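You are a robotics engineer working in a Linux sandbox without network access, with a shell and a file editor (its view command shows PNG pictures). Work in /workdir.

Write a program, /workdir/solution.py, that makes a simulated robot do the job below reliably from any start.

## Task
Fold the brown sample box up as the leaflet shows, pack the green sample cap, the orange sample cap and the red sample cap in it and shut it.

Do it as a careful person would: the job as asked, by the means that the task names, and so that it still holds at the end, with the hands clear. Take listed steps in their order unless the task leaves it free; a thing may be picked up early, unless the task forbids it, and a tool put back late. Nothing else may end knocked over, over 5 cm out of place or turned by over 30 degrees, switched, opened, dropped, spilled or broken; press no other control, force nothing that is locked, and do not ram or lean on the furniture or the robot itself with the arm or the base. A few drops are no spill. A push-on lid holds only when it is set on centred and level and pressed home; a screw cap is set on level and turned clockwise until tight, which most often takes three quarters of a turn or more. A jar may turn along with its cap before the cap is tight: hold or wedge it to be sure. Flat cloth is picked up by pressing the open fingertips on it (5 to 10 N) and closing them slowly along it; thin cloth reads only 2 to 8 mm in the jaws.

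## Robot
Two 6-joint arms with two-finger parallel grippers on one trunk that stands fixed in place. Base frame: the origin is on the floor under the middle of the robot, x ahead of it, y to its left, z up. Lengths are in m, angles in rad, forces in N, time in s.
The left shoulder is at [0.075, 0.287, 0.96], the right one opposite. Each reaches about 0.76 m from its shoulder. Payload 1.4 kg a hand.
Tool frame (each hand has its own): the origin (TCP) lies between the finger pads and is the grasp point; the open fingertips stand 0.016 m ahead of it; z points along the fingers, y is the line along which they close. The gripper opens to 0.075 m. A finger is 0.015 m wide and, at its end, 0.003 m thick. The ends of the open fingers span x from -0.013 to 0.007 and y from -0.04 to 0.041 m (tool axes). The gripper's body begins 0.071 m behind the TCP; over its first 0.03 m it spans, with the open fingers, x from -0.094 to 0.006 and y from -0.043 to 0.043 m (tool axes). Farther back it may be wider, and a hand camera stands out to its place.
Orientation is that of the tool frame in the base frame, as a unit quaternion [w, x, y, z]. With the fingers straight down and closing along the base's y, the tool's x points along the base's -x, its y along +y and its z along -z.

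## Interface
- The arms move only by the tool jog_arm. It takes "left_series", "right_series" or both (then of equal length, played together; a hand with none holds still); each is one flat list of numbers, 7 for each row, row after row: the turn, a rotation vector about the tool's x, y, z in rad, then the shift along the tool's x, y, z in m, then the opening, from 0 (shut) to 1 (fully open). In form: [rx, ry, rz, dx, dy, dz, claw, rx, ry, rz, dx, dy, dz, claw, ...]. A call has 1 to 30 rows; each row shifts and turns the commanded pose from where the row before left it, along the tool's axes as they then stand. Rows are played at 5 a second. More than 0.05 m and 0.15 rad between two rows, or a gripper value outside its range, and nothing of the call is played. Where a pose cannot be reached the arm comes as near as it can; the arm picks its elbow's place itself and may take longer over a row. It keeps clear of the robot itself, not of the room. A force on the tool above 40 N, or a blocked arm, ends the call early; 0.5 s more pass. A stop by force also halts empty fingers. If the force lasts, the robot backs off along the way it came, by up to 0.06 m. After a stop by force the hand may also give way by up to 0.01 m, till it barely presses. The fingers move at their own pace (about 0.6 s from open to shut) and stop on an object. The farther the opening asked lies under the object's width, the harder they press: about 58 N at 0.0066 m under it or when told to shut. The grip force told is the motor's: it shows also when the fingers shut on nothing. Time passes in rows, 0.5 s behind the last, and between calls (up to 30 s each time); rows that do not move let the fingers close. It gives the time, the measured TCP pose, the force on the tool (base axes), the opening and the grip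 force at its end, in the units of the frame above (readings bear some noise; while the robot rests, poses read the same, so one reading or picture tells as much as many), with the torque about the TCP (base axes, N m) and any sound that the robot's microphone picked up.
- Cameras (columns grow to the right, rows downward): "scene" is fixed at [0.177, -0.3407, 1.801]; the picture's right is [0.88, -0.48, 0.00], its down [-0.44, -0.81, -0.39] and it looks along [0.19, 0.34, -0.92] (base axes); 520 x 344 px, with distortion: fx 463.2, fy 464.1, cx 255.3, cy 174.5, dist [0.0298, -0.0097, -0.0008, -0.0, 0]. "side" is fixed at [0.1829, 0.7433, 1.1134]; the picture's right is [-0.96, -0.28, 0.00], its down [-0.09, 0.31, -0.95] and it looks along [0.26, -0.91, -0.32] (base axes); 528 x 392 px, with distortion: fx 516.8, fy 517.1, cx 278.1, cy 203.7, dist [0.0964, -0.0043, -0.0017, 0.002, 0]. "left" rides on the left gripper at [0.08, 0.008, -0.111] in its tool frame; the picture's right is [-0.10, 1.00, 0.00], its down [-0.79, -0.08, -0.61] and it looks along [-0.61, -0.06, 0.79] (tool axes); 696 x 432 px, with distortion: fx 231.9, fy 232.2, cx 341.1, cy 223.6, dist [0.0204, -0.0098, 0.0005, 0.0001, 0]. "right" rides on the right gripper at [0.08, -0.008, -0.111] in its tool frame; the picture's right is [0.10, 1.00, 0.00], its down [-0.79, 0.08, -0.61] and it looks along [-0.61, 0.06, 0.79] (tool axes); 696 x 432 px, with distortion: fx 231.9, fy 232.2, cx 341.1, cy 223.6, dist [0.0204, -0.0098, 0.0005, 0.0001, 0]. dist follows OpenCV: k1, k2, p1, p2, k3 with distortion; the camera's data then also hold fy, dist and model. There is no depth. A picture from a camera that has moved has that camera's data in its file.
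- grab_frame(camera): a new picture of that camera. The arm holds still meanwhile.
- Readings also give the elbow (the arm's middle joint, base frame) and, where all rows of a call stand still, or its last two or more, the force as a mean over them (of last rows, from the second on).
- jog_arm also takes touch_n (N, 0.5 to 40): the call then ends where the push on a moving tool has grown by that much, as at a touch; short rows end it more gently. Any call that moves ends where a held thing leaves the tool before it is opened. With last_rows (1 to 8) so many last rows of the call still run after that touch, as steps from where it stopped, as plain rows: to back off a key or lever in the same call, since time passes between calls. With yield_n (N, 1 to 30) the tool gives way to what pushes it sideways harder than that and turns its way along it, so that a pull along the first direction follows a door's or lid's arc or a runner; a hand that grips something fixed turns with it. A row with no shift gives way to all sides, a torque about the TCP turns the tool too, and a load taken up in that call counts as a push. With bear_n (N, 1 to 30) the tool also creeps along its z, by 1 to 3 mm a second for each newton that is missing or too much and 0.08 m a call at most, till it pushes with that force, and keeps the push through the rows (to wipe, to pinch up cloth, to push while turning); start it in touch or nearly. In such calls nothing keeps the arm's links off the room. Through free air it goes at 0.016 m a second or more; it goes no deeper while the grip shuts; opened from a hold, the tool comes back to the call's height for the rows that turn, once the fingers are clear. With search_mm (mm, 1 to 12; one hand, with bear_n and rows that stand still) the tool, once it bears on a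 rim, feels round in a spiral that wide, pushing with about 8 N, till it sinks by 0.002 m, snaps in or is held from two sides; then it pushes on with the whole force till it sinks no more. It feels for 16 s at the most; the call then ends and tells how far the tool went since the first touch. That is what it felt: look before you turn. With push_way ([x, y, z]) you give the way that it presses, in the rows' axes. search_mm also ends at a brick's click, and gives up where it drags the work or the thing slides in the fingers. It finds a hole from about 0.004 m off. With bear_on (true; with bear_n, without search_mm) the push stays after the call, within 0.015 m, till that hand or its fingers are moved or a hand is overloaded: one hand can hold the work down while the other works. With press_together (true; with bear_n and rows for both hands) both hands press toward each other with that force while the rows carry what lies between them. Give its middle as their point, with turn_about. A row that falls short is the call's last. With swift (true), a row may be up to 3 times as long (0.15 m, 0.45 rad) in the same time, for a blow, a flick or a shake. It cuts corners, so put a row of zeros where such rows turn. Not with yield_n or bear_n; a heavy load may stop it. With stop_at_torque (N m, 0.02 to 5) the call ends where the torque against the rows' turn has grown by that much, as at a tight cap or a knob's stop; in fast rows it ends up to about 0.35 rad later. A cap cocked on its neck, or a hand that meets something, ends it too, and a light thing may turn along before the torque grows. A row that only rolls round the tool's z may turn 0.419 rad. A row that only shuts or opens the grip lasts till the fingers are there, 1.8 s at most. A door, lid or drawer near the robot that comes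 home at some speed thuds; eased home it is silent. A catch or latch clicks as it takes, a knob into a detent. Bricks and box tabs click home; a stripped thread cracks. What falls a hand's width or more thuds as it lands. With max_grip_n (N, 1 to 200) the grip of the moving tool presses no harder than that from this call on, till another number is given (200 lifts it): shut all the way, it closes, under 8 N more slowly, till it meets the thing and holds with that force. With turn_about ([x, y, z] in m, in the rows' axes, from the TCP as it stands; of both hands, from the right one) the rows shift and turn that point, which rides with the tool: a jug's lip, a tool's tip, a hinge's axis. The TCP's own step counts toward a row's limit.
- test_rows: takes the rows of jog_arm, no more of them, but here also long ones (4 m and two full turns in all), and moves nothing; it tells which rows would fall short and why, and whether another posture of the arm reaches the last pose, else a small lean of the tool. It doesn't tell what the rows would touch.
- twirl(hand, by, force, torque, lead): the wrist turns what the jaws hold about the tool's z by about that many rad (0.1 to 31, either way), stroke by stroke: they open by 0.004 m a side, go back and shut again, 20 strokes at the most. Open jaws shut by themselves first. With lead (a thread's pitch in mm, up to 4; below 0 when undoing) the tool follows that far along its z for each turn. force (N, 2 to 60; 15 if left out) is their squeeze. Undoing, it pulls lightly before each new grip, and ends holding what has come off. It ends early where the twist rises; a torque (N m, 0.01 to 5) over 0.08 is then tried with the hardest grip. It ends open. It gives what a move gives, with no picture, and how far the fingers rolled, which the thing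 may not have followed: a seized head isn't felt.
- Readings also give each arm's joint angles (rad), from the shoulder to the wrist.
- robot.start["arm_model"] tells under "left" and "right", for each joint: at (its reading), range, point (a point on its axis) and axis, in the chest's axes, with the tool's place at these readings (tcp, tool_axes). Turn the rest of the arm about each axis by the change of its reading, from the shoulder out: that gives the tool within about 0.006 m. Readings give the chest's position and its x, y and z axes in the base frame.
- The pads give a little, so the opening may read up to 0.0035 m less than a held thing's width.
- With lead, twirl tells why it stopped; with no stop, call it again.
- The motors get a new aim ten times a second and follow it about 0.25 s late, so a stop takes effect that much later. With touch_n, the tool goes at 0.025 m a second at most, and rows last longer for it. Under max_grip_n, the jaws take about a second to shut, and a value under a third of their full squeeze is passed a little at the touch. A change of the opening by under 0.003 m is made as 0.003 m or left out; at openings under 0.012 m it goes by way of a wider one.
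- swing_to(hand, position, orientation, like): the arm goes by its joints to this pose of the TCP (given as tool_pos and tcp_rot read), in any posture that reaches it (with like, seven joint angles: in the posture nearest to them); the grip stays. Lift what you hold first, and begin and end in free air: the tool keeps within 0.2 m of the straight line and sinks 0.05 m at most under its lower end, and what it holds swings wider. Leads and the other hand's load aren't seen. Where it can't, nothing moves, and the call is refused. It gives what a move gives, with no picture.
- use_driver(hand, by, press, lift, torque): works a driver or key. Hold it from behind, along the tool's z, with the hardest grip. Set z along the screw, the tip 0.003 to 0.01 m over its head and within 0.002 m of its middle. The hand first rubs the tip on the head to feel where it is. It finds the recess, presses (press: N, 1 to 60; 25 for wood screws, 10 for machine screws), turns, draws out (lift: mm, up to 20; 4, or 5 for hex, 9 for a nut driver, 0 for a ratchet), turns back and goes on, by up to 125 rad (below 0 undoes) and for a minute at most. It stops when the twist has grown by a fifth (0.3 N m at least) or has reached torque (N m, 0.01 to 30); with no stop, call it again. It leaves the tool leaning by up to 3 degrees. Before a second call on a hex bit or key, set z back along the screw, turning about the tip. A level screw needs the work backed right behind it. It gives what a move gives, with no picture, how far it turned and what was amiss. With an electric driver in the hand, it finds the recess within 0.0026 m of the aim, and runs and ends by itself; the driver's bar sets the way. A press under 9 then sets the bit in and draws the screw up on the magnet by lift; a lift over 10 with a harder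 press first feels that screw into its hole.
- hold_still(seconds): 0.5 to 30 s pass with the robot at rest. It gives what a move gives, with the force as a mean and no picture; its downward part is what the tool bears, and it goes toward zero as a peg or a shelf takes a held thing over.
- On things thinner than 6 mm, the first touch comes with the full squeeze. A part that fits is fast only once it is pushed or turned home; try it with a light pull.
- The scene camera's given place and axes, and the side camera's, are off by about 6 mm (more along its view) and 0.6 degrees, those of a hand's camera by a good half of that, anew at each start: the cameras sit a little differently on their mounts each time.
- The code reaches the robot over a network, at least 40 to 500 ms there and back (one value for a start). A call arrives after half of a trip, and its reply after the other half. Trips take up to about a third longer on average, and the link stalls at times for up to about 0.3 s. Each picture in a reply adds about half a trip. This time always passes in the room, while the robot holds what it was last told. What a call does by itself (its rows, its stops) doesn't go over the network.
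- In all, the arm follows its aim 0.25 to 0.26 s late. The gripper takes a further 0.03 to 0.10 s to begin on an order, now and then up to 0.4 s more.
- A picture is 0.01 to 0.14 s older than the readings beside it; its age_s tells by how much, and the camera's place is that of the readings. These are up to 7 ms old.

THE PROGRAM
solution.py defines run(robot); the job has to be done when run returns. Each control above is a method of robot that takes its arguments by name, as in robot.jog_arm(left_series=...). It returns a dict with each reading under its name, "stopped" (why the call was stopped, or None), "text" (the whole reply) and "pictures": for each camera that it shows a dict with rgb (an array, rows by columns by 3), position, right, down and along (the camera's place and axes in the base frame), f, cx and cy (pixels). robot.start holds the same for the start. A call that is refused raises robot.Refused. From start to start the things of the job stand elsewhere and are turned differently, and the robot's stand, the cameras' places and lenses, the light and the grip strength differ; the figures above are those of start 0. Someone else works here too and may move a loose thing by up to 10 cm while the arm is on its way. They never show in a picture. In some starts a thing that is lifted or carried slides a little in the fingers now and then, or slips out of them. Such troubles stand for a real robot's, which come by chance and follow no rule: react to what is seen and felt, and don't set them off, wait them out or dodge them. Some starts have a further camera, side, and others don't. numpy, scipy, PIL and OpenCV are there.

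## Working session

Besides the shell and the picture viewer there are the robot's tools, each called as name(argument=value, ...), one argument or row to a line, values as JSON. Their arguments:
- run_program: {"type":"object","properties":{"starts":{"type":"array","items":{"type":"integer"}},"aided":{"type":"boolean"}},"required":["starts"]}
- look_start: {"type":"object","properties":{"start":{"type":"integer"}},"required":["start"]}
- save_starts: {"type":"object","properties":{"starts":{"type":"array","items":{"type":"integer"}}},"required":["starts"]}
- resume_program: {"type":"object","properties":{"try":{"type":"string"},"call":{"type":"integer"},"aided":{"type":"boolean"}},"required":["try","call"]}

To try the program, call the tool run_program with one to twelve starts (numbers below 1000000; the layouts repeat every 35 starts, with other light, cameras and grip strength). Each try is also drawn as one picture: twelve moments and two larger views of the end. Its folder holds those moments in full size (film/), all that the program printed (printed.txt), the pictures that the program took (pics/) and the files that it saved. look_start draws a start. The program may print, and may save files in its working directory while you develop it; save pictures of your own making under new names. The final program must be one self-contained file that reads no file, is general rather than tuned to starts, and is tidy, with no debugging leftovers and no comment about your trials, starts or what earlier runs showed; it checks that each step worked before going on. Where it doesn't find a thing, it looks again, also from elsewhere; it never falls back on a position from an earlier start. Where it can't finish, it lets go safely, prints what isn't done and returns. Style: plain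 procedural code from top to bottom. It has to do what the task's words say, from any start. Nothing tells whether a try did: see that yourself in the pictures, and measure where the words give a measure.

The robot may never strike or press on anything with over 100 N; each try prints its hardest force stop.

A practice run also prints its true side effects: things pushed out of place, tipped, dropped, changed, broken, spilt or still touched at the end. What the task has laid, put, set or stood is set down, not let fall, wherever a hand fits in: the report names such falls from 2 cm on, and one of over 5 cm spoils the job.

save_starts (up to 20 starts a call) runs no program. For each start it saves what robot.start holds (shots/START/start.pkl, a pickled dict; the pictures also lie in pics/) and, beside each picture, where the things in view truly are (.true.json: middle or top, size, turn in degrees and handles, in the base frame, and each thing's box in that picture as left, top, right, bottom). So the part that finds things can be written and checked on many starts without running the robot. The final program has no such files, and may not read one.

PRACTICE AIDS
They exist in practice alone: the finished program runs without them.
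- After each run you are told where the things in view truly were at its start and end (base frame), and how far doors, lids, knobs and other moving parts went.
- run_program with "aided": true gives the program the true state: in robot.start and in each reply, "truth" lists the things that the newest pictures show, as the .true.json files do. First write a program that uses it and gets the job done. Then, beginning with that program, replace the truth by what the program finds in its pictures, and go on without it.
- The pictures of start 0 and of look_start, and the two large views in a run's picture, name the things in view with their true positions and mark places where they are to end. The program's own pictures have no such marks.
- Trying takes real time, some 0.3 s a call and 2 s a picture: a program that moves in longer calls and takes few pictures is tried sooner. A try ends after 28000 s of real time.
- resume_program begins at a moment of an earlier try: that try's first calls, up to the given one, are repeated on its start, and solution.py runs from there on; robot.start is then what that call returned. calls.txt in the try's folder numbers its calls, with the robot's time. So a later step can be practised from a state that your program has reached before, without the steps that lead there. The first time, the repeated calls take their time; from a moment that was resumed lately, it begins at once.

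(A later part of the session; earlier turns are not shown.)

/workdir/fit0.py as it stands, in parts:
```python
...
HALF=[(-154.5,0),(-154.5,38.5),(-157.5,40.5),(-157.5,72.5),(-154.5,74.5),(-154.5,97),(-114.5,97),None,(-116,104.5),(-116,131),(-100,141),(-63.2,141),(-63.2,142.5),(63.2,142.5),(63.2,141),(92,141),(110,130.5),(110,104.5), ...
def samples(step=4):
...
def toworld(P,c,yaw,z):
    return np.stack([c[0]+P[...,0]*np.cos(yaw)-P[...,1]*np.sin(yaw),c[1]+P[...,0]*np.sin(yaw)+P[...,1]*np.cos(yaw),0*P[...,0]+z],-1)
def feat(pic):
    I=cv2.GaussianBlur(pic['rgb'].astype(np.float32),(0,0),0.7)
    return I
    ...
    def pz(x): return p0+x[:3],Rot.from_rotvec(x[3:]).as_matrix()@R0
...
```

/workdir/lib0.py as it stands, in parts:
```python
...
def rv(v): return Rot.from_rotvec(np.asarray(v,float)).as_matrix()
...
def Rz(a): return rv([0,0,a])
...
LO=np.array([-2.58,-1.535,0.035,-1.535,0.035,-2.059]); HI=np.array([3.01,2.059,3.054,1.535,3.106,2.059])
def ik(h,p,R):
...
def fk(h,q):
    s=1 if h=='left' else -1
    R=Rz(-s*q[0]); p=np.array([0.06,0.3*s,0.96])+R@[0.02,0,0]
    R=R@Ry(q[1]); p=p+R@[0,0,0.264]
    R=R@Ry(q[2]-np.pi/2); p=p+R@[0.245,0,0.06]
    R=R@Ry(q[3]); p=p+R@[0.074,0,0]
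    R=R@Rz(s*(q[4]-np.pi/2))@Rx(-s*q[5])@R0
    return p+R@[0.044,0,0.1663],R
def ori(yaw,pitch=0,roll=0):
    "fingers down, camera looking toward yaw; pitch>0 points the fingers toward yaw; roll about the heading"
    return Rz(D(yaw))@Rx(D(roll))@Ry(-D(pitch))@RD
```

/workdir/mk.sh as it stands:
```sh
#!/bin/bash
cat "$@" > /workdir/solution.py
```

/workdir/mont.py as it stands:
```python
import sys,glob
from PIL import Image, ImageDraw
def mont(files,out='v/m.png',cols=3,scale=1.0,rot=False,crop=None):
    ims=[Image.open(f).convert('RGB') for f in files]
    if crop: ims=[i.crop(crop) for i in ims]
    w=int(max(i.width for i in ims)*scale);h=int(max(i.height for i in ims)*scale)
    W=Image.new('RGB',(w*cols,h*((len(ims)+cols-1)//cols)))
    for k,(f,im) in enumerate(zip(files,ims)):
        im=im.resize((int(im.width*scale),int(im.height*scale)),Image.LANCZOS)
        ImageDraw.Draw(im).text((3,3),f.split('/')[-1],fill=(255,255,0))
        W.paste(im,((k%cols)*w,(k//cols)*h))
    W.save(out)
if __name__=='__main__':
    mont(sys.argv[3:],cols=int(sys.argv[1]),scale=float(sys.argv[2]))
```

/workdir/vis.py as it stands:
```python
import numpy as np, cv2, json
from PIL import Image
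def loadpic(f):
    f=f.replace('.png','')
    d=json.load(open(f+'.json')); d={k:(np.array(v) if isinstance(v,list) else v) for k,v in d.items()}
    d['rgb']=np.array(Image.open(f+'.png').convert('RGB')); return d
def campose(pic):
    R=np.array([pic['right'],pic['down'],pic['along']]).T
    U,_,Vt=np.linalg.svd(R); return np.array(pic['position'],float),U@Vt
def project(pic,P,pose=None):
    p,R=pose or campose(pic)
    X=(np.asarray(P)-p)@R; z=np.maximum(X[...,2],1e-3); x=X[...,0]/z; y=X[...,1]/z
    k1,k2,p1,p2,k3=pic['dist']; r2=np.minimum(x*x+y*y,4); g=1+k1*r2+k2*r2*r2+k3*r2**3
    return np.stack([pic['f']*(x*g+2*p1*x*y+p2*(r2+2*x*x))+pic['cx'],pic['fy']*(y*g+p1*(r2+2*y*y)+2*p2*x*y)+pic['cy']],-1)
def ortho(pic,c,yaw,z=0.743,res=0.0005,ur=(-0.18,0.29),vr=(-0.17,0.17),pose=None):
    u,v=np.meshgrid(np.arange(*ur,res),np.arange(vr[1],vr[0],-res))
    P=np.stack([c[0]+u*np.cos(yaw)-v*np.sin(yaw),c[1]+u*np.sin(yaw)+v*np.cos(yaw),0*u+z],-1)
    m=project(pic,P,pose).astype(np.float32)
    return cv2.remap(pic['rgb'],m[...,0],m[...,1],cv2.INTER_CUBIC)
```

```bash
cd /workdir; cat > cal.py <<'E'
exec(open('lib0.py').read())
from fit0 import *
import fit0
GEO={'front wall':(-87.4,0),'back wall':(87.1,0),'inner wall':(-134.5,0),'left back ear':(86.6,121.9),'right back ear':(86.6,-121.9),'left front ear':(-89,122),'right front ear':(-89,-122),'left side':(0,122.1),'right side':(0,-122.1),'wall top':(-111.2,0),'lid':(169.3,0),'left lid wing':(171.7,112.3),'right lid wing':(171.7,-112.3)}
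def truepose(truth):
    A=[(0,0)];B=[t['centre'][:2] for t in truth if t['name']=='brown sample box']
    for t in truth:
        n=t['name'][17:]
        if n in GEO: A.append(GEO[n]);B.append(t['centre'][:2])
    A=np.array(A)/1e3;B=np.array(B); a=A-A.mean(0);b=B-B.mean(0)
    y=np.arctan2((a[:,0]*b[:,1]-a[:,1]*b[:,0]).sum(),(a*b).sum())
    return B.mean(0)-Rz(y)[:2,:2]@A.mean(0),y
def matches(pic,c,yaw,pose,r):
    P,N=samples(); I=feat(pic)
    W=toworld(P,c,yaw,0.743); W2=toworld(P+N*0.001,c,yaw,0.743); T=toworld(P+N[:,::-1]*[1,-1]*0.001,c,yaw,0.743)
    F=(I[...,0]-I[...,1])/(I.mean(2)+40); L=I.mean(2)
    a=project(pic,W,pose); t=project(pic,T,pose)-a; n=t[:,::-1]*[1,-1]; n/=np.linalg.norm(n,axis=1,keepdims=True)+1e-9
    n*=np.sign(((project(pic,W2,pose)-a)*n).sum(1))[:,None]
    s=np.arange(-r-3,r+3.01,0.5); Q=a[:,None]+n[:,None]*s[None,:,None]
    f=map_coordinates(F,[Q[...,1],Q[...,0]],order=1,cval=np.nan); l=map_coordinates(L,[Q[...,1],Q[...,0]],order=1,cval=np.nan)
    g=-gaussian_filter1d(f,2,axis=1,order=1)[:,6:-6]; ok=np.isfinite(g).all(1); g=np.nan_to_num(g); k=g.argmax(1)
    ok&=(g.max(1)>0.006)&(k>0)&(k<g.shape[1]-1)&(np.nan_to_num(l[:,0])>80)&(np.nan_to_num(l[:,-1])>80)&(((W-pose[0])@pose[1])[:,2]>0.03)
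    k=np.clip(k,1,g.shape[1]-2); i=np.arange(len(k)); d=0.25*(g[i,k+1]-g[i,k-1])/np.maximum(2*g[i,k]-g[i,k+1]-g[i,k-1],1e-9)
    tgt=a+n*(s[6:-6][k]+np.clip(d,-.5,.5))[:,None]
    return W[ok],tgt[ok],n[ok]
CAMR={'left':rv([-0.4963,-0.5477,1.6016]),'right':rv([-0.5335,-0.4838,1.4154])}
CAMP={'left':np.array([0.0804,0.0078,-0.111]),'right':np.array([0.0804,-0.0079,-0.111])}
if __name__=='__main__':
  for st in (0,17,5):
    start,log=pickle.load(open(f'runs/005_start{st}/log.pkl','rb')); c,yaw=truepose(start['truth'])
    for h in ('left','right'):
        L=[(np.delete(r[h+'_joint angles'],2),pic,r) for hh,r,pic,cmd in log if hh==h and pic is not None]
        # joints at picture time from the camera pose
        Qs=[]
        for q,pic,r in L:
            p,R=campose(pic); Rt=R@CAMR[h].T; Qs.append(ik(h,p-Rt@CAMP[h],Rt))
        def pose(x,q):
            p,R=fk(h,q+x[:6]); return p+R@(CAMP[h]+x[6:9])+x[12:15],R@rv(x[9:12])@CAMR[h]
        x=np.zeros(15); sig=np.r_[[0.03]*6,[0.003]*3,[0.005]*3,[0.002]*3]
        for rr in (25,15,8,5):
            M=[matches(pic,c,yaw,pose(x,q),rr) for q,(_,pic,_) in zip(Qs,L)]
            f=lambda x: np.concatenate([((project(pic,W,pose(x,q))-t)*n).sum(1)*0.2 for q,(_,pic,_),(W,t,n) in zip(Qs,L,M)]+[x/sig])
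            sol=least_squares(f,x,loss='soft_l1',f_scale=rr/25,x_scale=sig); x=sol.x
        print(st,h,'dq',np.round(np.degrees(x[:6]),2),'mount',np.round(x[6:9]*1e3,1),np.round(np.degrees(x[9:12]),2),'base',np.round(x[12:]*1e3,1),'res px',np.round(np.median(np.abs(sol.fun))*5,2))
        out=[]
        for q,(_,pic,_) in zip(Qs,L):
            p0,Rc=pose(x,q); y=np.zeros(6); pz=lambda y:(p0+y[:3],rv(y[3:])@Rc)
            for rr in (8,5,3,3):
                W,t,n=matches(pic,c,yaw,pz(y),rr)
                sol=least_squares(lambda y: np.r_[((project(pic,W,pz(y))-t)*n).sum(1),y[:3]/0.01,y[3:]/0.03],y,loss='soft_l1',f_scale=0.5,x_scale=0.01); y=sol.x
            pt,Rt=fk(h,q+x[:6]); tip=pt+Rt@[0,0,0.016]; d=y[:3]+np.cross(y[3:],tip-p0)
            out.append(np.r_[d*1e3,np.degrees(y[3:]),len(W),np.median(np.abs(sol.fun))])
        out=np.array(out); print('   tip resid rms mm/deg',np.round(np.sqrt((out[out[:,6]>120,:6]**2).mean(0)),2),'px',np.round(np.median(out[:,7]),2), 'read-true tip', np.round(np.mean([(fk(h,q+x[:6])[0]+x[12:]-fk(h,q)[0])*1e3 for q in Qs],0),1), np.round(np.std([(fk(h,q+x[:6])[0]-fk(h,q)[0])*1e3 for q in Qs],0),1))
E
python3 cal.py
```

```text
0 left dq [ 0.16  0.15  1.33 -2.16 -0.1   2.39] mount [-1.2  1.4 -4.2] [ 0.05 -0.38 -0.02] base [1.4 2.3 3.1] res px 0.87
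   tip resid rms mm/deg [1.99 1.37 1.43 0.25 0.45 0.25] px 0.21 read-true tip [ 0.2 -0.4 -2.9] [0.9 0.9 1.2]
0 right dq [-0.07  0.27  0.93 -4.23 -1.04 -0.59] mount [ 2.8 -0.5 -4.9] [ 0.03 -0.42 -0.  ] base [-7.  -1.1  1.1] res px 0.92
   tip resid rms mm/deg [2.14 2.06 1.56 0.59 0.49 0.42] px 0.2 read-true tip [ 0.7  7.3 -2.8] [2.1 1.5 2.8]
17 left dq [ 0.62 -0.21  1.4   0.19  1.85  0.21] mount [ 2.3 -1.6 -3.2] [ 0.02 -0.2   0.01] base [ 9.5 -5.1 -2.8] res px 0.99
   tip resid rms mm/deg [1.51 1.13 1.06 0.34 0.32 0.32] px 0.2 read-true tip [ 3.7  0.9 -6.8] [1.3 1.4 1.6]
17 right dq [ 0.68  0.17 -0.21  0.84  1.87  2.23] mount [-2.1 -1.4 -3.8] [0.48 0.01 0.02] base [ 3.6  0.4 -4.7] res px 0.85
   tip resid rms mm/deg [1.07 1.28 1.05 0.36 0.36 0.35] px 0.23 read-true tip [ 1.  -0.3 -5.3] [0.9 0.7 0.9]
5 left dq [ 0.48  0.11  1.67 -3.23  1.38 -0.61] mount [ 0.5 -0.1  0.2] [-0.16  0.22  0.01] base [-3.  -2.5  4.9] res px 0.94
   tip resid rms mm/deg [1.47 1.05 1.2  0.31 0.33 0.34] px 0.28 read-true tip [ 0.5 -3.7 -1.7] [1.1 1.3 1.8]
5 right dq [-0.33  0.58  0.76 -4.87 -1.45 -0.06] mount [ 0.2  5.2 -6.4] [ 0.23 -0.31 -0.01] base [-10.6  -3.2   5.9] res px 0.84
   tip resid rms mm/deg [1.87 1.28 1.02 0.37 0.48 0.34] px 0.2 read-true tip [-0.3  6.8  1.3] [2.3 2.1 2.9]
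```

```bash
cd /workdir
cat > lib1.py <<'E'
import numpy as np, cv2, json, pickle
from scipy.spatial.transform import Rotation as Rot
from scipy.optimize import least_squares
from scipy.ndimage import map_coordinates, gaussian_filter1d
np.set_printoptions(precision=4, suppress=True, linewidth=200)
OUT=open('out.txt','w')
def P(*a): print(*a,file=OUT,flush=True)
def rv(v): return Rot.from_rotvec(np.asarray(v,float)).as_matrix()
def q2m(q): return Rot.from_quat([q[1],q[2],q[3],q[0]]).as_matrix()
def m2q(R):
    x,y,z,w=Rot.from_matrix(R).as_quat(); return [float(w),float(x),float(y),float(z)]
def lg(R): return Rot.from_matrix(R).as_rotvec()
RD=np.diag([-1.,1,-1])
def Rz(a): c,s=np.cos(a),np.sin(a); return np.array([[c,-s,0],[s,c,0],[0,0,1]])
def Ry(a): c,s=np.cos(a),np.sin(a); return np.array([[c,0,s],[0,1,0],[-s,0,c]])
def Rx(a): c,s=np.cos(a),np.sin(a); return np.array([[1,0,0],[0,c,-s],[0,s,c]])
D=np.radians
E
sed -n '/^R0=/,$p' lib0.py >> lib1.py
cat >> lib1.py <<'E'
HANDS=('left','right'); SG={'left':1,'right':-1}
BAND=D([0.35,1.3,1.05,0.9,0.8,0.7]); BIAS=D([0,-0.1,-0.15,0,0,0])
TIP=np.array([0.001,0,0.016])
CAMR={'left':rv([-0.4963,-0.5477,1.6016]),'right':rv([-0.5335,-0.4838,1.4154])}
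CAMP={'left':np.array([0.0804,0.0078,-0.111]),'right':np.array([0.0804,-0.0079,-0.111])}
class S: pass
def joints(h): return np.delete(S.r[h+'_joint angles'],2)
def init(robot):
    S.robot=robot; S.r=robot.start; S.cmd={}; S.claw={}; S.qd={}; S.dir={}; S.dq={}; S.off={}; S.aim={}; S.mount={}
    for h in HANDS:
        S.cmd[h]=(np.array(S.r[h+'_tool_pos']), q2m(S.r[h+'_tcp_rot'])); S.claw[h]=min(1,S.r[h+'_gripper_width']/0.075)
        S.qd[h]=joints(h); S.dir[h]=np.zeros(6); S.dq[h]=np.zeros(6); S.off[h]=np.zeros(3); S.mount[h]=np.zeros(6); S.aim[h]=true(h)
    S.box=np.zeros(3)
def true(h,q=None):
    p,R=fk(h,(joints(h) if q is None else q)+S.dq[h]); return p+S.off[h]+R@TIP,R
def solve(h,p,R):
    q=ik(h,p-R@TIP-S.off[h],R)
    if q is None: raise RuntimeError(f'{h} out of reach {p}')
    q=q-S.dq[h]
    if np.any(q<LO+0.03) or np.any(q>HI-0.03) or q[2]<0.3: raise RuntimeError(f'{h} joint limit {p} {np.degrees(q)}')
    return q
def row(h,qc,claw):
    p0,Ra=S.cmd[h]; p,R=fk(h,qc); d=Ra.T@(p-p0); w=lg(Ra.T@R)
    k=min(1,0.049/max(np.linalg.norm(d),1e-9),0.148/max(np.linalg.norm(w),1e-9)); d*=k; w*=k
    S.cmd[h]=(p0+Ra@d,Ra@rv(w)); S.claw[h]=claw
    return [float(x) for x in (*w,*d,claw)]
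def qrow(h,q,claw):
    d=q-S.qd[h]; S.dir[h]=np.clip(S.dir[h]+d/D(0.15),-1,1); S.qd[h]=q
    return row(h,q+BAND*S.dir[h]+BIAS,claw)
def play(rows,**kw):
    N=len(next(iter(rows.values())))
    for i in range(0,N,30):
        S.r=S.robot.jog_arm(**{h+'_series':sum(r[i:i+30],[]) for h,r in rows.items()},**kw)
        extra=[l for l in S.r['text'].split('\n') if not l.startswith(('left_','right_','t:','chest','left joints','right joints'))]
        if extra or S.r['stopped']: P('  !!',S.r['t'],S.r['stopped'],extra)
def path(W,step=0.025,astep=0.11,hold=1,**kw):
    """W: hand -> list of (tip, R, claw); None keeps the value"""
    full={}
    for h,w in W.items():
        cur=(*S.aim[h],S.claw[h]); full[h]=[cur]
        for e in w:
            cur=tuple(c if x is None else x for x,c in zip(e,cur)); full[h].append((np.asarray(cur[0],float),cur[1],cur[2]))
    qs={h:[] for h in W}
    for k in range(len(next(iter(W.values())))):
        n=max(max(np.linalg.norm(f[k+1][0]-f[k][0])/step,np.linalg.norm(lg(f[k][1].T@f[k+1][1]))/astep) for f in full.values()); n=max(1,int(np.ceil(n-1e-6)))
        for h,f in full.items():
            (p0,Ra,c0),(p1,Rb,c1)=f[k],f[k+1]; w=lg(Ra.T@Rb)
            qs[h]+=[(solve(h,p0+(p1-p0)*i/n,Ra@rv(w*i/n)),c1) for i in range(1,n+1)]
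    rows={h:[qrow(h,q,c) for q,c in qs[h]+qs[h][-1:]*hold] for h in W}
    for h in W: S.aim[h]=full[h][-1][:2]
    play(rows,**kw)
def go(h,p=None,R=None,c=None,**kw): path({h:[(p,R,c)]},**kw)
def grab(c):
    S.last=S.robot.grab_frame(camera=c); return S.last['pictures'][c]
def B(u,v,z=0):
    "box frame, mm, z above the table"
    return np.r_[S.box[:2],0.74]+Rz(S.box[2])@np.array([u,v,z])/1000
def inB(p): return Rz(-S.box[2])@(p-np.r_[S.box[:2],0.74])*1000
def O(yaw,pitch=0,roll=0): return Rz(S.box[2])@ori(yaw,pitch,roll)
GEO={'front wall':(-87.4,0),'back wall':(87.1,0),'inner wall':(-134.5,0),'left back ear':(86.6,121.9),'right back ear':(86.6,-121.9),'left front ear':(-89,122),'right front ear':(-89,-122),'left side':(0,122.1),'right side':(0,-122.1),'wall top':(-111.2,0),'lid':(169.3,0),'left lid wing':(171.7,112.3),'right lid wing':(171.7,-112.3)}
PIV={'front wall':(-66.7,0),'back wall':(66.6,0),'left side':(0,101.5),'right side':(0,-101.5)}
def truebox(truth):
    A=[(0,0) for t in truth if t['name']=='brown sample box'];Bb=[t['centre'][:2] for t in truth if t['name']=='brown sample box']
    for t in truth:
        n=t['name'][17:]
        if n in PIV: A.append(PIV[n]);Bb.append(t['pivot'][:2])
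    if len(A)<2: return None
    A=np.array(A)/1e3;Bb=np.array(Bb); a=A-A.mean(0);b=Bb-Bb.mean(0)
    y=np.arctan2((a[:,0]*b[:,1]-a[:,1]*b[:,0]).sum(),(a*b).sum())
    return np.r_[Bb.mean(0)-Rz(y)[:2,:2]@A.mean(0),y]
def short(n): return ''.join(w[0] for w in n.split()).upper() if ' ' in n else n
def st(tag,*hs,r=None):
    T=(r or S.r).get('truth',[]); s=f"{tag:10s} t{S.r['t']:.0f}"
    for h in hs:
        p,R=true(h); s+=f" {h[0]}{np.round(inB(p),1)} e{np.round(inB(p)-inB(S.aim[h][0]),1)} w{S.r[h+'_gripper_width']*1e3:.0f} F{np.round(S.r.get(h+'_mean force',S.r[h+'_force']))}"
    s+=' '+' '.join(f"{short(t['name'][17:])}{t['now']:.0f}" for t in sorted(T,key=lambda t:t['name']) if 'now' in t and abs(t['now'])>0.5)
    b=truebox(T)
    if b is not None:
        bx=[t for t in T if t['name']=='brown sample box']
        s+=f" box{np.round(inB(np.r_[b[:2],0])[:2])} {np.degrees(b[2]-S.box[2]):.1f}"+(f" z{bx[0]['centre'][2]*1e3-741:.0f} tilt{bx[0]['tilt']}" if bx and (bx[0]['tilt'] or bx[0]['centre'][2]>0.7425) else '')
    P(s)
def cal0():
    S.dq={'left':D([0.16,0.15,1.33,-2.16,-0.1,2.39]),'right':D([-0.07,0.27,0.93,-4.23,-1.04,-0.59])}
    S.off={'left':np.array([1.4,2.3,3.1])/1e3,'right':np.array([-7,-1.1,1.1])/1e3}
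    for h in HANDS: S.aim[h]=true(h)
E
cat > exp/e4.py <<'E'
def run(robot):
    init(robot); cal0(); S.box=truebox(robot.start['truth'])
    path({'left':[(B(0,170,60),O(-20,0,-30),0)],'right':[(B(0,-40,60),O(70,20),0)]},hold=3); st('above',*HANDS)
    for z in (20,10,5,0,-5,-10):
        go('right',B(0,-40,z),hold=2); st(f'z{z}','right')
    RL=O(0,0,-30)
    for z in (20,10,5,0,-4):
        go('left',B(0,155,z),RL,hold=2); st(f'z{z}','left')
    grab('right'); grab('left'); grab('scene')
    for v in (148,142,137,132):
        go('left',B(0,v,-3),hold=2); st(f'v{v}','left')
    grab('left'); grab('scene')
    for a in (0,10,20,30,45,60,75,90):
        go('left',B(0,101.5+31*np.cos(D(a)),2+36*np.sin(D(a))),hold=2); st(f'a{a}','left')
        if a in (20,60): grab('left'); grab('scene')
    grab('left'); grab('side');grab('scene')
    go('left',B(0,160,45),hold=2); st('off','left'); grab('right'); grab('scene')
    go('left',hold=10); st('wait','left')
E
./mk.sh lib1.py exp/e4.py
```

```text
(no output)
```

run_program(
  starts=[0],
  aided=true,
)

```text
start 0: the program ran to its end; ended at 54 s after 40 calls; force stops 0; side effects: sample pack is still touched; picture: runs/006_start0/film.png
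truly, at the start (base frame, m): brown sample box middle [0.378, 0.014, 0.741], turned -88.0 degrees; sample cap middle [0.31, 0.229, 0.753], turned -104.0 degrees; brown sample box inside top [0.38, 0.014, 0.743], turned -88.0 degrees; sample cap middle [0.351, -0.22, 0.753], turned 77.0 degrees; sample cap middle [0.515, -0.219, 0.753], turned 14.0 degrees; brown sample box left front ear middle [0.285, 0.133, 0.741], turned to 0.0 degrees (shut 90.0, open 0.0); brown sample box wall top middle [0.267, 0.01, 0.741], turned to -0.0 degrees (shut 90.0, open 0.0); brown sample box inner wall middle [0.244, 0.009, 0.741], turned to 0.0 degrees (shut 90.0, open 0.0); brown sample box front wall middle [0.291, 0.011, 0.741], turned to -0.0 degrees (shut 90.0, open 0.0); brown sample box left side middle [0.374, 0.136, 0.741], turned to 0.0 degrees (shut 90.0, open 0.0); brown sample box right front ear middle [0.294, -0.111, 0.741], turned to 0.0 degrees (shut 90.0, open 0.0); brown sample box left back ear middle [0.46, 0.139, 0.741], turned to 0.0 degrees (shut 90.0, open 0.0); brown sample box back wall middle [0.465, 0.017, 0.741], turned to -0.0 degrees (shut 90.0, open 0.0); brown sample box right side middle [0.383, -0.108, 0.741], turned to 0.0 degrees (shut 90.0, open 0.0); brown sample box right back ear middle [0.469, -0.104, 0.741], turned to 0.0 degrees (shut 90.0, open 0.0); brown sample box left lid wing middle [0.546, 0.133, 0.741], turned to 0.0 degrees (shut 90.0, open 0.0)
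truly, at the end (base frame, m): brown sample box middle [0.378, 0.014, 0.741], turned -88.0 degrees; sample cap middle [0.31, 0.229, 0.753], turned -104.0 degrees; brown sample box inside top [0.38, 0.014, 0.743], turned -88.0 degrees; sample cap middle [0.351, -0.22, 0.753], turned 77.0 degrees; sample cap middle [0.515, -0.219, 0.753], turned 14.0 degrees; brown sample box left side middle [0.374, 0.137, 0.741], turned to 0.0 degrees (shut 90.0, open 0.0); brown sample box right side middle [0.383, -0.108, 0.741], turned to 0.0 degrees (shut 90.0, open 0.0); brown sample box front wall middle [0.291, 0.011, 0.741], turned to 0.0 degrees (shut 90.0, open 0.0); brown sample box back wall middle [0.466, 0.018, 0.741], turned to 0.0 degrees (shut 90.0, open 0.0); brown sample box left front ear middle [0.285, 0.133, 0.742], turned to -0.0 degrees (shut 90.0, open 0.0); brown sample box right front ear middle [0.294, -0.111, 0.742], turned to 0.0 degrees (shut 90.0, open 0.0); brown sample box wall top middle [0.267, 0.01, 0.742], turned to -0.0 degrees (shut 90.0, open 0.0); brown sample box left back ear middle [0.46, 0.139, 0.742], turned to 0.0 degrees (shut 90.0, open 0.0); brown sample box right back ear middle [0.469, -0.104, 0.742], turned to 0.0 degrees (shut 90.0, open 0.0); brown sample box inner wall middle [0.244, 0.009, 0.742], turned to -0.0 degrees (shut 90.0, open 0.0); brown sample box lid middle [0.548, 0.021, 0.742], turned to -0.0 degrees (shut 90.0, open 0.0)
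truly, parts that move: brown sample box left front ear turns from 90 (shut) to 0 (open) degrees: 0 at the start, 0 to 0 on the way, -0 at the end; brown sample box wall top turns from 90 (shut) to 0 (open) degrees: -0 at the start, -0 to -0 on the way, -0 at the end; brown sample box inner wall turns from 90 (shut) to 0 (open) degrees: 0 at the start, 0 to 0 on the way, -0 at the end; brown sample box front wall turns from 90 (shut) to 0 (open) degrees: -0 at the start, -0 to -0 on the way, 0 at the end; brown sample box left side turns from 90 (shut) to 0 (open) degrees: 0 at the start, 0 to 0 on the way, 0 at the end; brown sample box right front ear turns from 90 (shut) to 0 (open) degrees: 0 at the start, 0 to 0 on the way, 0 at the end; brown sample box left back ear turns from 90 (shut) to 0 (open) degrees: 0 at the start, 0 to 0 on the way, 0 at the end; brown sample box back wall turns from 90 (shut) to 0 (open) degrees: -0 at the start, -0 to -0 on the way, 0 at the end
```

```bash
cd /workdir; cat runs/006_start0/out.txt; python3 mont.py 3 0.9 $(ls runs/006_start0/pics/*.png | grep -v 000_ | head -6)
```

```text
above      t6 l[  0.5 170.4  59.5] e[ 0.5  0.4 -0.5] w0 F[-5. -0.  1.] r[  2.4 -37.1  62.9] e[2.4 2.9 2.9] w0 F[-4. -3.  0.]  box[-0. -0.] 0.0
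z20        t7 r[ -4.8 -41.3  16.7] e[-4.8 -1.3 -3.3] w0 F[ 0. -0.  1.]  box[-0. -0.] 0.0
z10        t9 r[ -2.9 -39.9   9.1] e[-2.9  0.1 -0.9] w0 F[-0. -0.  2.]  box[-0. -0.] 0.0
z5         t10 r[ -1.9 -38.1   4.5] e[-1.9  1.9 -0.5] w0 F[ 0. -0.  2.]  box[-0. -0.] 0.0
z0         t12 r[ -1.5 -37.8   1.3] e[-1.5  2.2  1.3] w0 F[ 1. -0.  3.]  box[-0. -0.] 0.0
z-5        t13 r[ -2.2 -38.3   0.8] e[-2.2  1.7  5.8] w0 F[ 0. -1.  6.]  box[-0. -0.] 0.0
z-10       t15 r[ -2.1 -38.3   0.1] e[-2.1  1.7 10.1] w0 F[-0. -2.  9.]  box[-0. -0.] 0.0
z20        t17 l[ -2.2 155.8  19.1] e[-2.2  0.8 -0.9] w0 F[ 4. -0. -2.]  box[0. 0.] -0.0
z10        t19 l[ -3.7 156.5   7.1] e[-3.7  1.5 -2.9] w0 F[1. 0. 2.]  box[0. 0.] -0.0
z5         t20 l[ -2.4 156.3   2.4] e[-2.4  1.3 -2.6] w0 F[0. 0. 2.]  box[0. 0.] -0.0
z0         t22 l[ -3.4 156.4  -2.7] e[-3.4  1.4 -2.7] w0 F[-0.  0.  3.]  box[0. 0.] -0.0
z-4        t23 l[ -3.4 156.4  -2.7] e[-3.4  1.4  1.3] w0 F[-1.  1.  5.]  box[0. 0.] -0.0
v148       t26 l[ -3.8 154.5  -2.5] e[-3.8  6.5  0.5] w0 F[-1.  4.  5.]  box[0. 0.] -0.0
v142       t28 l[ -3.8 153.6  -2.2] e[-3.8 11.6  0.8] w0 F[-4.  6.  7.]  box[0. 0.] -0.0
v137       t29 l[ -1.8 150.7  -2. ] e[-1.8 13.7  1. ] w0 F[-5.  7.  8.]  box[0. 0.] -0.0
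v132       t31 l[ -0.9 148.9  -2.3] e[-0.9 16.9  0.7] w0 F[-4.  8.  9.]  box[0. 0.] -0.0
a0         t34 l[  1.9 138.1   1.7] e[ 1.9  5.6 -0.3] w0 F[ 2.  1. -2.]  box[0. 0.] -0.0
a10        t35 l[  5.  134.3   8.6] e[5.  2.2 0.3] w0 F[ 1.  1. -2.]  box[0. 0.] -0.0
a20        t37 l[  5.7 133.3  13.9] e[ 5.7  2.7 -0.4] w0 F[ 2.  0. -3.]  box[0. 0.] -0.2
a30        t39 l[  3.5 131.8  19.4] e[ 3.5  3.4 -0.6] w0 F[ 0.  0. -3.]  box[0. 0.] -0.2
a45        t41 l[  3.2 126.4  25.7] e[ 3.2  3.  -1.8] w0 F[-1.  1. -3.]  box[0. 0.] -0.2
a60        t42 l[  2.4 119.5  31.8] e[ 2.4  2.5 -1.4] w0 F[-0.  0. -3.]  box[0. 0.] -0.2
a75        t45 l[  2.  110.5  35.1] e[ 2.   1.  -1.6] w0 F[-0.  1. -3.]  box[0. 0.] -0.2
a90        t46 l[  1.3 102.3  35.7] e[ 1.3  0.8 -2.3] w0 F[-0.  1. -2.]  box[0. 0.] -0.2
off        t50 l[ -3.2 161.   43.5] e[-3.2  1.  -1.5] w0 F[ 4. -0. -2.]  box[0. 0.] -0.2
wait       t54 l[ -3.9 161.2  43.3] e[-3.9  1.2 -1.7] w0 F[ 4. -1. -2.]  box[0. 0.] -0.2
```

View /workdir/v/m.png

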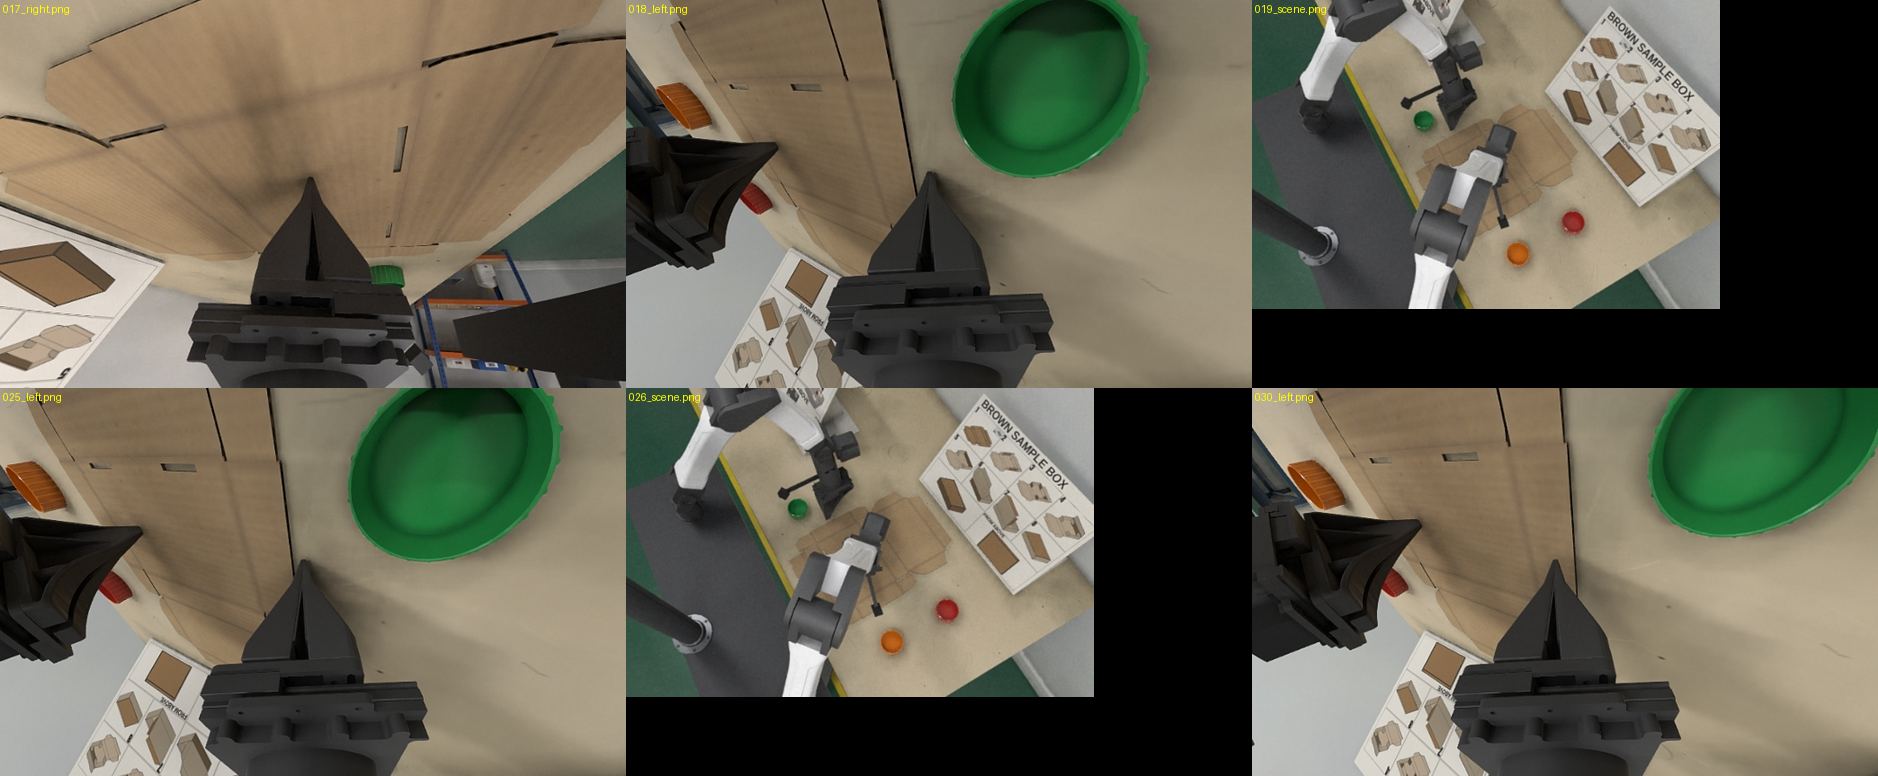

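```bash
cd /workdir; cat > exp/e5.py <<'E'
def pose_in(pin,R,w,side):
    "tip-centre position when the finger on the given side (+-1 along tool y) has its pad tip at pin"
    return pin-R@[0,side*w/2,0]
def run(robot):
    init(robot); cal0(); S.box=truebox(robot.start['truth'])
    for h,s in (('left',1),('right',-1)):
        vin=93; w=0.060; R=O(0,0,-s*2.5)
        go(h,pose_in(B(0,s*vin,50),R,w,-s),R,w/0.075,hold=2)
        for z in (12,6,0,-6,-12):
            go(h,pose_in(B(0,s*vin,z),R,w,-s),hold=2); st(f'z{z}',h)
        grab(h); grab('side')
        for w in (0.054,0.048,0.044):
            go(h,pose_in(B(0,s*vin,-12),R,w,-s),R,w/0.075,hold=3); st(f'w{w}',h)
        grab(h)
        for a in (5,10,20,30,40):
            R=O(0,0,s*a); w=0.044-a*0.00008
            go(h,pose_in(B(0,s*(vin+a*0.1),-12),R,w,-s),R,w/0.075,hold=2); st(f'a{a}',h)
            if a in (10,40): grab(h); grab('side')
        w=0.07
        go(h,pose_in(B(0,s*(vin+4),-12),R,w,-s),R,w/0.075,hold=3); st('open',h)
        go(h,S.aim[h][0]-R[:,2]*0.06,hold=3); st('off',h)
        go(h,B(-20,s*200,120),O(-s*45),hold=2);grab(h); st('away',h,r=S.last)
E
./mk.sh lib1.py exp/e5.py
```

```text
(no output)
```

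run_program(
  starts=[0],
  aided=true,
)

```text
start 0: the program crashed; ended at 30 s after 22 calls; force stops 0; side effects: sample pack is still touched; picture: runs/007_start0/film.png
truly, at the start (base frame, m): brown sample box middle [0.378, 0.014, 0.741], turned -88.0 degrees; sample cap middle [0.31, 0.229, 0.753], turned -104.0 degrees; brown sample box inside top [0.38, 0.014, 0.743], turned -88.0 degrees; sample cap middle [0.351, -0.22, 0.753], turned 77.0 degrees; sample cap middle [0.515, -0.219, 0.753], turned 14.0 degrees; brown sample box left front ear middle [0.285, 0.133, 0.741], turned to 0.0 degrees (shut 90.0, open 0.0); brown sample box wall top middle [0.267, 0.01, 0.741], turned to -0.0 degrees (shut 90.0, open 0.0); brown sample box inner wall middle [0.244, 0.009, 0.741], turned to 0.0 degrees (shut 90.0, open 0.0); brown sample box front wall middle [0.291, 0.011, 0.741], turned to -0.0 degrees (shut 90.0, open 0.0); brown sample box left side middle [0.374, 0.136, 0.741], turned to 0.0 degrees (shut 90.0, open 0.0); brown sample box right front ear middle [0.294, -0.111, 0.741], turned to 0.0 degrees (shut 90.0, open 0.0); brown sample box left back ear middle [0.46, 0.139, 0.741], turned to 0.0 degrees (shut 90.0, open 0.0); brown sample box back wall middle [0.465, 0.017, 0.741], turned to -0.0 degrees (shut 90.0, open 0.0); brown sample box right side middle [0.383, -0.108, 0.741], turned to 0.0 degrees (shut 90.0, open 0.0); brown sample box right back ear middle [0.469, -0.104, 0.741], turned to 0.0 degrees (shut 90.0, open 0.0); brown sample box left lid wing middle [0.546, 0.133, 0.741], turned to 0.0 degrees (shut 90.0, open 0.0)
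truly, at the end (base frame, m): brown sample box middle [0.378, 0.015, 0.741], turned -88.0 degrees; sample cap middle [0.31, 0.229, 0.753], turned -104.0 degrees; brown sample box inside top [0.38, 0.015, 0.743], turned -88.0 degrees; sample cap middle [0.351, -0.22, 0.753], turned 77.0 degrees; sample cap middle [0.515, -0.219, 0.753], turned 14.0 degrees; brown sample box left side middle [0.375, 0.137, 0.742], turned to 0.5 degrees (shut 90.0, open 0.0); brown sample box left front ear middle [0.286, 0.134, 0.742], turned to 0.0 degrees (shut 90.0, open 0.0); brown sample box left back ear middle [0.461, 0.139, 0.742], turned to 0.1 degrees (shut 90.0, open 0.0); brown sample box front wall middle [0.291, 0.012, 0.742], turned to 0.1 degrees (shut 90.0, open 0.0); brown sample box back wall middle [0.466, 0.017, 0.741], turned to 0.0 degrees (shut 90.0, open 0.0); brown sample box wall top middle [0.267, 0.012, 0.742], turned to -0.0 degrees (shut 90.0, open 0.0); brown sample box left lid wing middle [0.547, 0.132, 0.741], turned to 0.0 degrees (shut 90.0, open 0.0); brown sample box inner wall middle [0.244, 0.011, 0.742], turned to -0.0 degrees (shut 90.0, open 0.0); brown sample box lid middle [0.548, 0.02, 0.742], turned to -0.0 degrees (shut 90.0, open 0.0); brown sample box right side middle [0.382, -0.107, 0.742], turned to -0.0 degrees (shut 90.0, open 0.0); brown sample box right front ear middle [0.293, -0.11, 0.742], turned to 0.1 degrees (shut 90.0, open 0.0)
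truly, parts that move: brown sample box left front ear turns from 90 (shut) to 0 (open) degrees: 0 at the start, 0 to 0 on the way, 0 at the end; brown sample box wall top turns from 90 (shut) to 0 (open) degrees: -0 at the start, -0 to -0 on the way, -0 at the end; brown sample box inner wall turns from 90 (shut) to 0 (open) degrees: 0 at the start, 0 to 0 on the way, -0 at the end; brown sample box front wall turns from 90 (shut) to 0 (open) degrees: -0 at the start, -0 to 0.1 on the way, 0.1 at the end; brown sample box left side turns from 90 (shut) to 0 (open) degrees: 0 at the start, 0 to 1.1 on the way, 0.5 at the end; brown sample box right front ear turns from 90 (shut) to 0 (open) degrees: 0 at the start, 0 to 0.1 on the way, 0.1 at the end; brown sample box left back ear turns from 90 (shut) to 0 (open) degrees: 0 at the start, 0 to 0.1 on the way, 0.1 at the end; brown sample box back wall turns from 90 (shut) to 0 (open) degrees: -0 at the start, -0 to -0 on the way, 0 at the end
Traceback (most recent call last):
  File "solution.py", line 151, in run
    go(h,S.aim[h][0]-R[:,2]*0.06,hold=3); st('off',h)
    ~~^^^^^^^^^^^^^^^^^^^^^^^^^^^^^^^^^^
  File "solution.py", line 97, in go
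    def go(h,p=None,R=None,c=None,**kw): path({h:[(p,R,c)]},**kw)
                                         ~~~~^^^^^^^^^^^^^^^^^^^^
  File "solution.py", line 93, in path
    qs[h]+=[(solve(h,p0+(p1-p0)*i/n,Ra@rv(w*i/n)),c1) for i in range(1,n+1)]
             ~~~~~^^^^^^^^^^^^^^^^^^^^^^^^^^^^^^^
  File "solution.py", line 65, in solve
    if np.any(q<LO+0.03) or np.any(q>HI-0.03) or q[2]<0.3: raise RuntimeError(f'{h} joint limit {p} {np.degrees(q)}')
                                                           ^^^^^^^^^^^^^^^^^^^^^^^^^^^^^^^^^^^^^^^^^^^^^^^^^^^^^^^^^^
RuntimeError: left joint limit [0.3739 0.1251 0.7658] [ 38.7827  68.3004  54.8424  86.4552 119.0353  46.3984]
```

```bash
cd /workdir; cat runs/007_start0/out.txt; python3 mont.py 3 0.9 $(ls runs/007_start0/pics/*.png | grep -v 000_ | head -7 | tail -6)
```

```text
z12        t5 l[ -2.4 123.1   8.5] e[-2.4  0.1 -2.2] w60 F[ 0. -0.  1.]  box[0. 0.] 0.0
z6         t6 l[ -1.2 122.7   4.1] e[-1.2 -0.3 -0.6] w60 F[-0. -1.  2.]  box[0. 0.] 0.0
z0         t8 l[ -2.8 123.4  -1.5] e[-2.8  0.5 -0.2] w60 F[-0. -1.  3.]  box[0. 0.] 0.0
z-6        t9 l[ -3.1 123.6  -1.9] e[-3.1  0.6  5.4] w60 F[ 0. -1.  7.]  box[0. 0.] 0.0
z-12       t11 l[ -3.5 123.8  -2.6] e[-3.5  0.8 10.8] w60 F[-0. -1. 10.]  box[0. 0.] 0.0
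w0.054     t14 l[ -3.2 121.9  -1.9] e[-3.2  1.9 11.3] w54 F[-4.  4.  8.]  box[-1.  2.] -0.2
w0.048     t16 l[ -3.5 120.1  -2.1] e[-3.5  3.1 10.9] w48 F[-3.  5.  8.]  box[-0.  3.] -0.5
w0.044     t17 l[ -2.9 118.5  -1.7] e[-2.9  3.5 11.3] w44 F[-4.  5.  8.] LS1 box[1. 0.] -0.0
a5         t20 l[ -1. 117.   2.] e[-1.   1.8 12.1] w44 F[-4.  4.  7.]  box[ 1. -2.] -0.5
a10        t21 l[ -1.6 116.8   4. ] e[-1.6  1.5 12.3] w44 F[-4.  4.  7.]  box[ 1. -2.] -0.5
a20        t24 l[ -1.4 116.2   8.5] e[-1.4  1.2 13.3] w44 F[-4.  3.  7.]  box[ 1. -2.] -0.5
a30        t26 l[ -1.5 113.7  13.1] e[-1.5 -0.3 14.7] w40 F[-4.  3.  6.]  box[ 0. -1.] -0.7
a40        t27 l[ -0.3 112.4  16.5] e[-0.3 -0.3 15.4] w40 F[-5.  3.  6.]  box[ 0. -1.] -0.7
open       t30 l[  0.6 126.5  26.8] e[ 0.6  2.7 16.4] w70 F[ 4. -6.  4.]  box[0. 1.] -0.7
```

View /workdir/v/m.png

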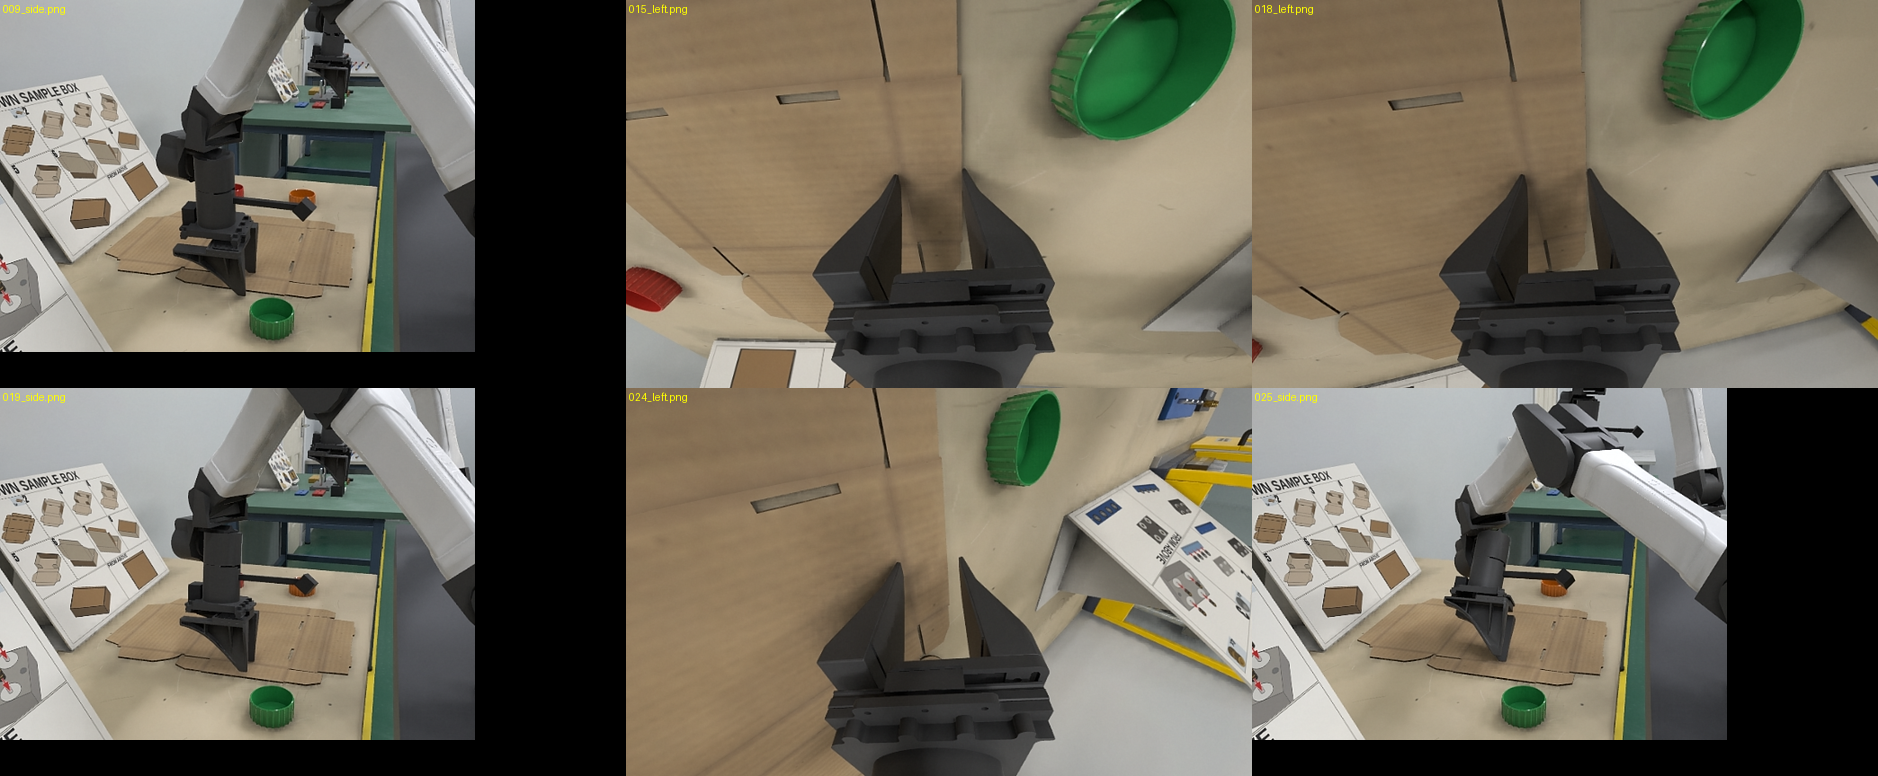

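```bash
cd /workdir; cat >> lib1.py <<'E'
def jac(h,q,pt=np.zeros(3)):
    p,R=fk(h,q); J=np.zeros((6,6))
    for j in range(6):
        p1,R1=fk(h,q+1e-5*np.eye(6)[j]); J[:3,j]=(p1+R1@pt-p-R@pt)/1e-5; J[3:,j]=lg(R1@R.T)/1e-5
    return J
E
cat > t.py <<'E'
exec(open('lib1.py').read())
for st_ in (0,17,5):
  start,log=pickle.load(open(f'runs/005_start{st_}/log.pkl','rb'))
  for hh in HANDS:
    L=[l for l in log if l[0]==hh and l[2] is None]
    E=[];T=[]
    for h,r,pic,cmd in L:
        q=np.delete(r[h+'_joint angles'],2); E.append(ik(h,*cmd)-q); T.append(-jac(h,q).T@np.r_[r[h+'_force'],r[h+'_moment']])
    E=np.array(E);T=np.array(T)
    print(st_,hh,' | '.join('%.1f %.2f r%.2f sd%.2f'%(*np.polyfit(E[:,j],T[:,j],1),np.corrcoef(E[:,j],T[:,j])[0,1],T[:,j].std()) for j in range(6)))
E
python3 t.py
```

```text
0 left 19.9 0.07 r0.36 sd0.33 | -10.0 -0.05 r-0.37 sd0.53 | 59.3 0.11 r0.92 sd1.22 | -22.4 -0.03 r-0.71 sd0.83 | -1.1 -0.03 r-0.17 sd0.11 | 2.9 0.01 r0.44 sd0.10
0 right 15.9 0.05 r0.37 sd0.32 | -9.3 -0.09 r-0.38 sd0.58 | 68.5 0.08 r0.88 sd1.34 | -23.2 0.09 r-0.57 sd1.01 | 1.2 -0.05 r0.16 sd0.13 | 2.6 0.01 r0.38 sd0.12
17 left 17.9 -0.03 r0.45 sd0.30 | -9.6 -0.01 r-0.38 sd0.53 | 63.0 0.00 r0.90 sd1.19 | -24.9 -0.06 r-0.74 sd0.87 | -1.3 0.01 r-0.18 sd0.12 | 3.8 0.01 r0.60 sd0.10
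17 right -3.0 0.05 r-0.06 sd0.28 | -12.9 -0.05 r-0.61 sd0.51 | 67.3 0.25 r0.93 sd1.33 | -29.9 0.19 r-0.74 sd0.99 | 1.7 -0.00 r0.29 sd0.11 | 1.8 0.01 r0.32 sd0.10
5 left 18.6 0.05 r0.36 sd0.39 | -10.8 -0.14 r-0.33 sd0.61 | 59.8 -0.19 r0.80 sd1.29 | -19.3 -0.15 r-0.55 sd0.94 | 0.5 0.00 r0.07 sd0.14 | 2.4 -0.00 r0.35 sd0.11
5 right 13.1 -0.01 r0.18 sd0.39 | -11.9 -0.08 r-0.51 sd0.57 | 57.2 -0.03 r0.83 sd1.27 | -21.9 0.10 r-0.59 sd0.98 | 1.3 -0.00 r0.21 sd0.12 | 1.1 0.00 r0.19 sd0.09
```

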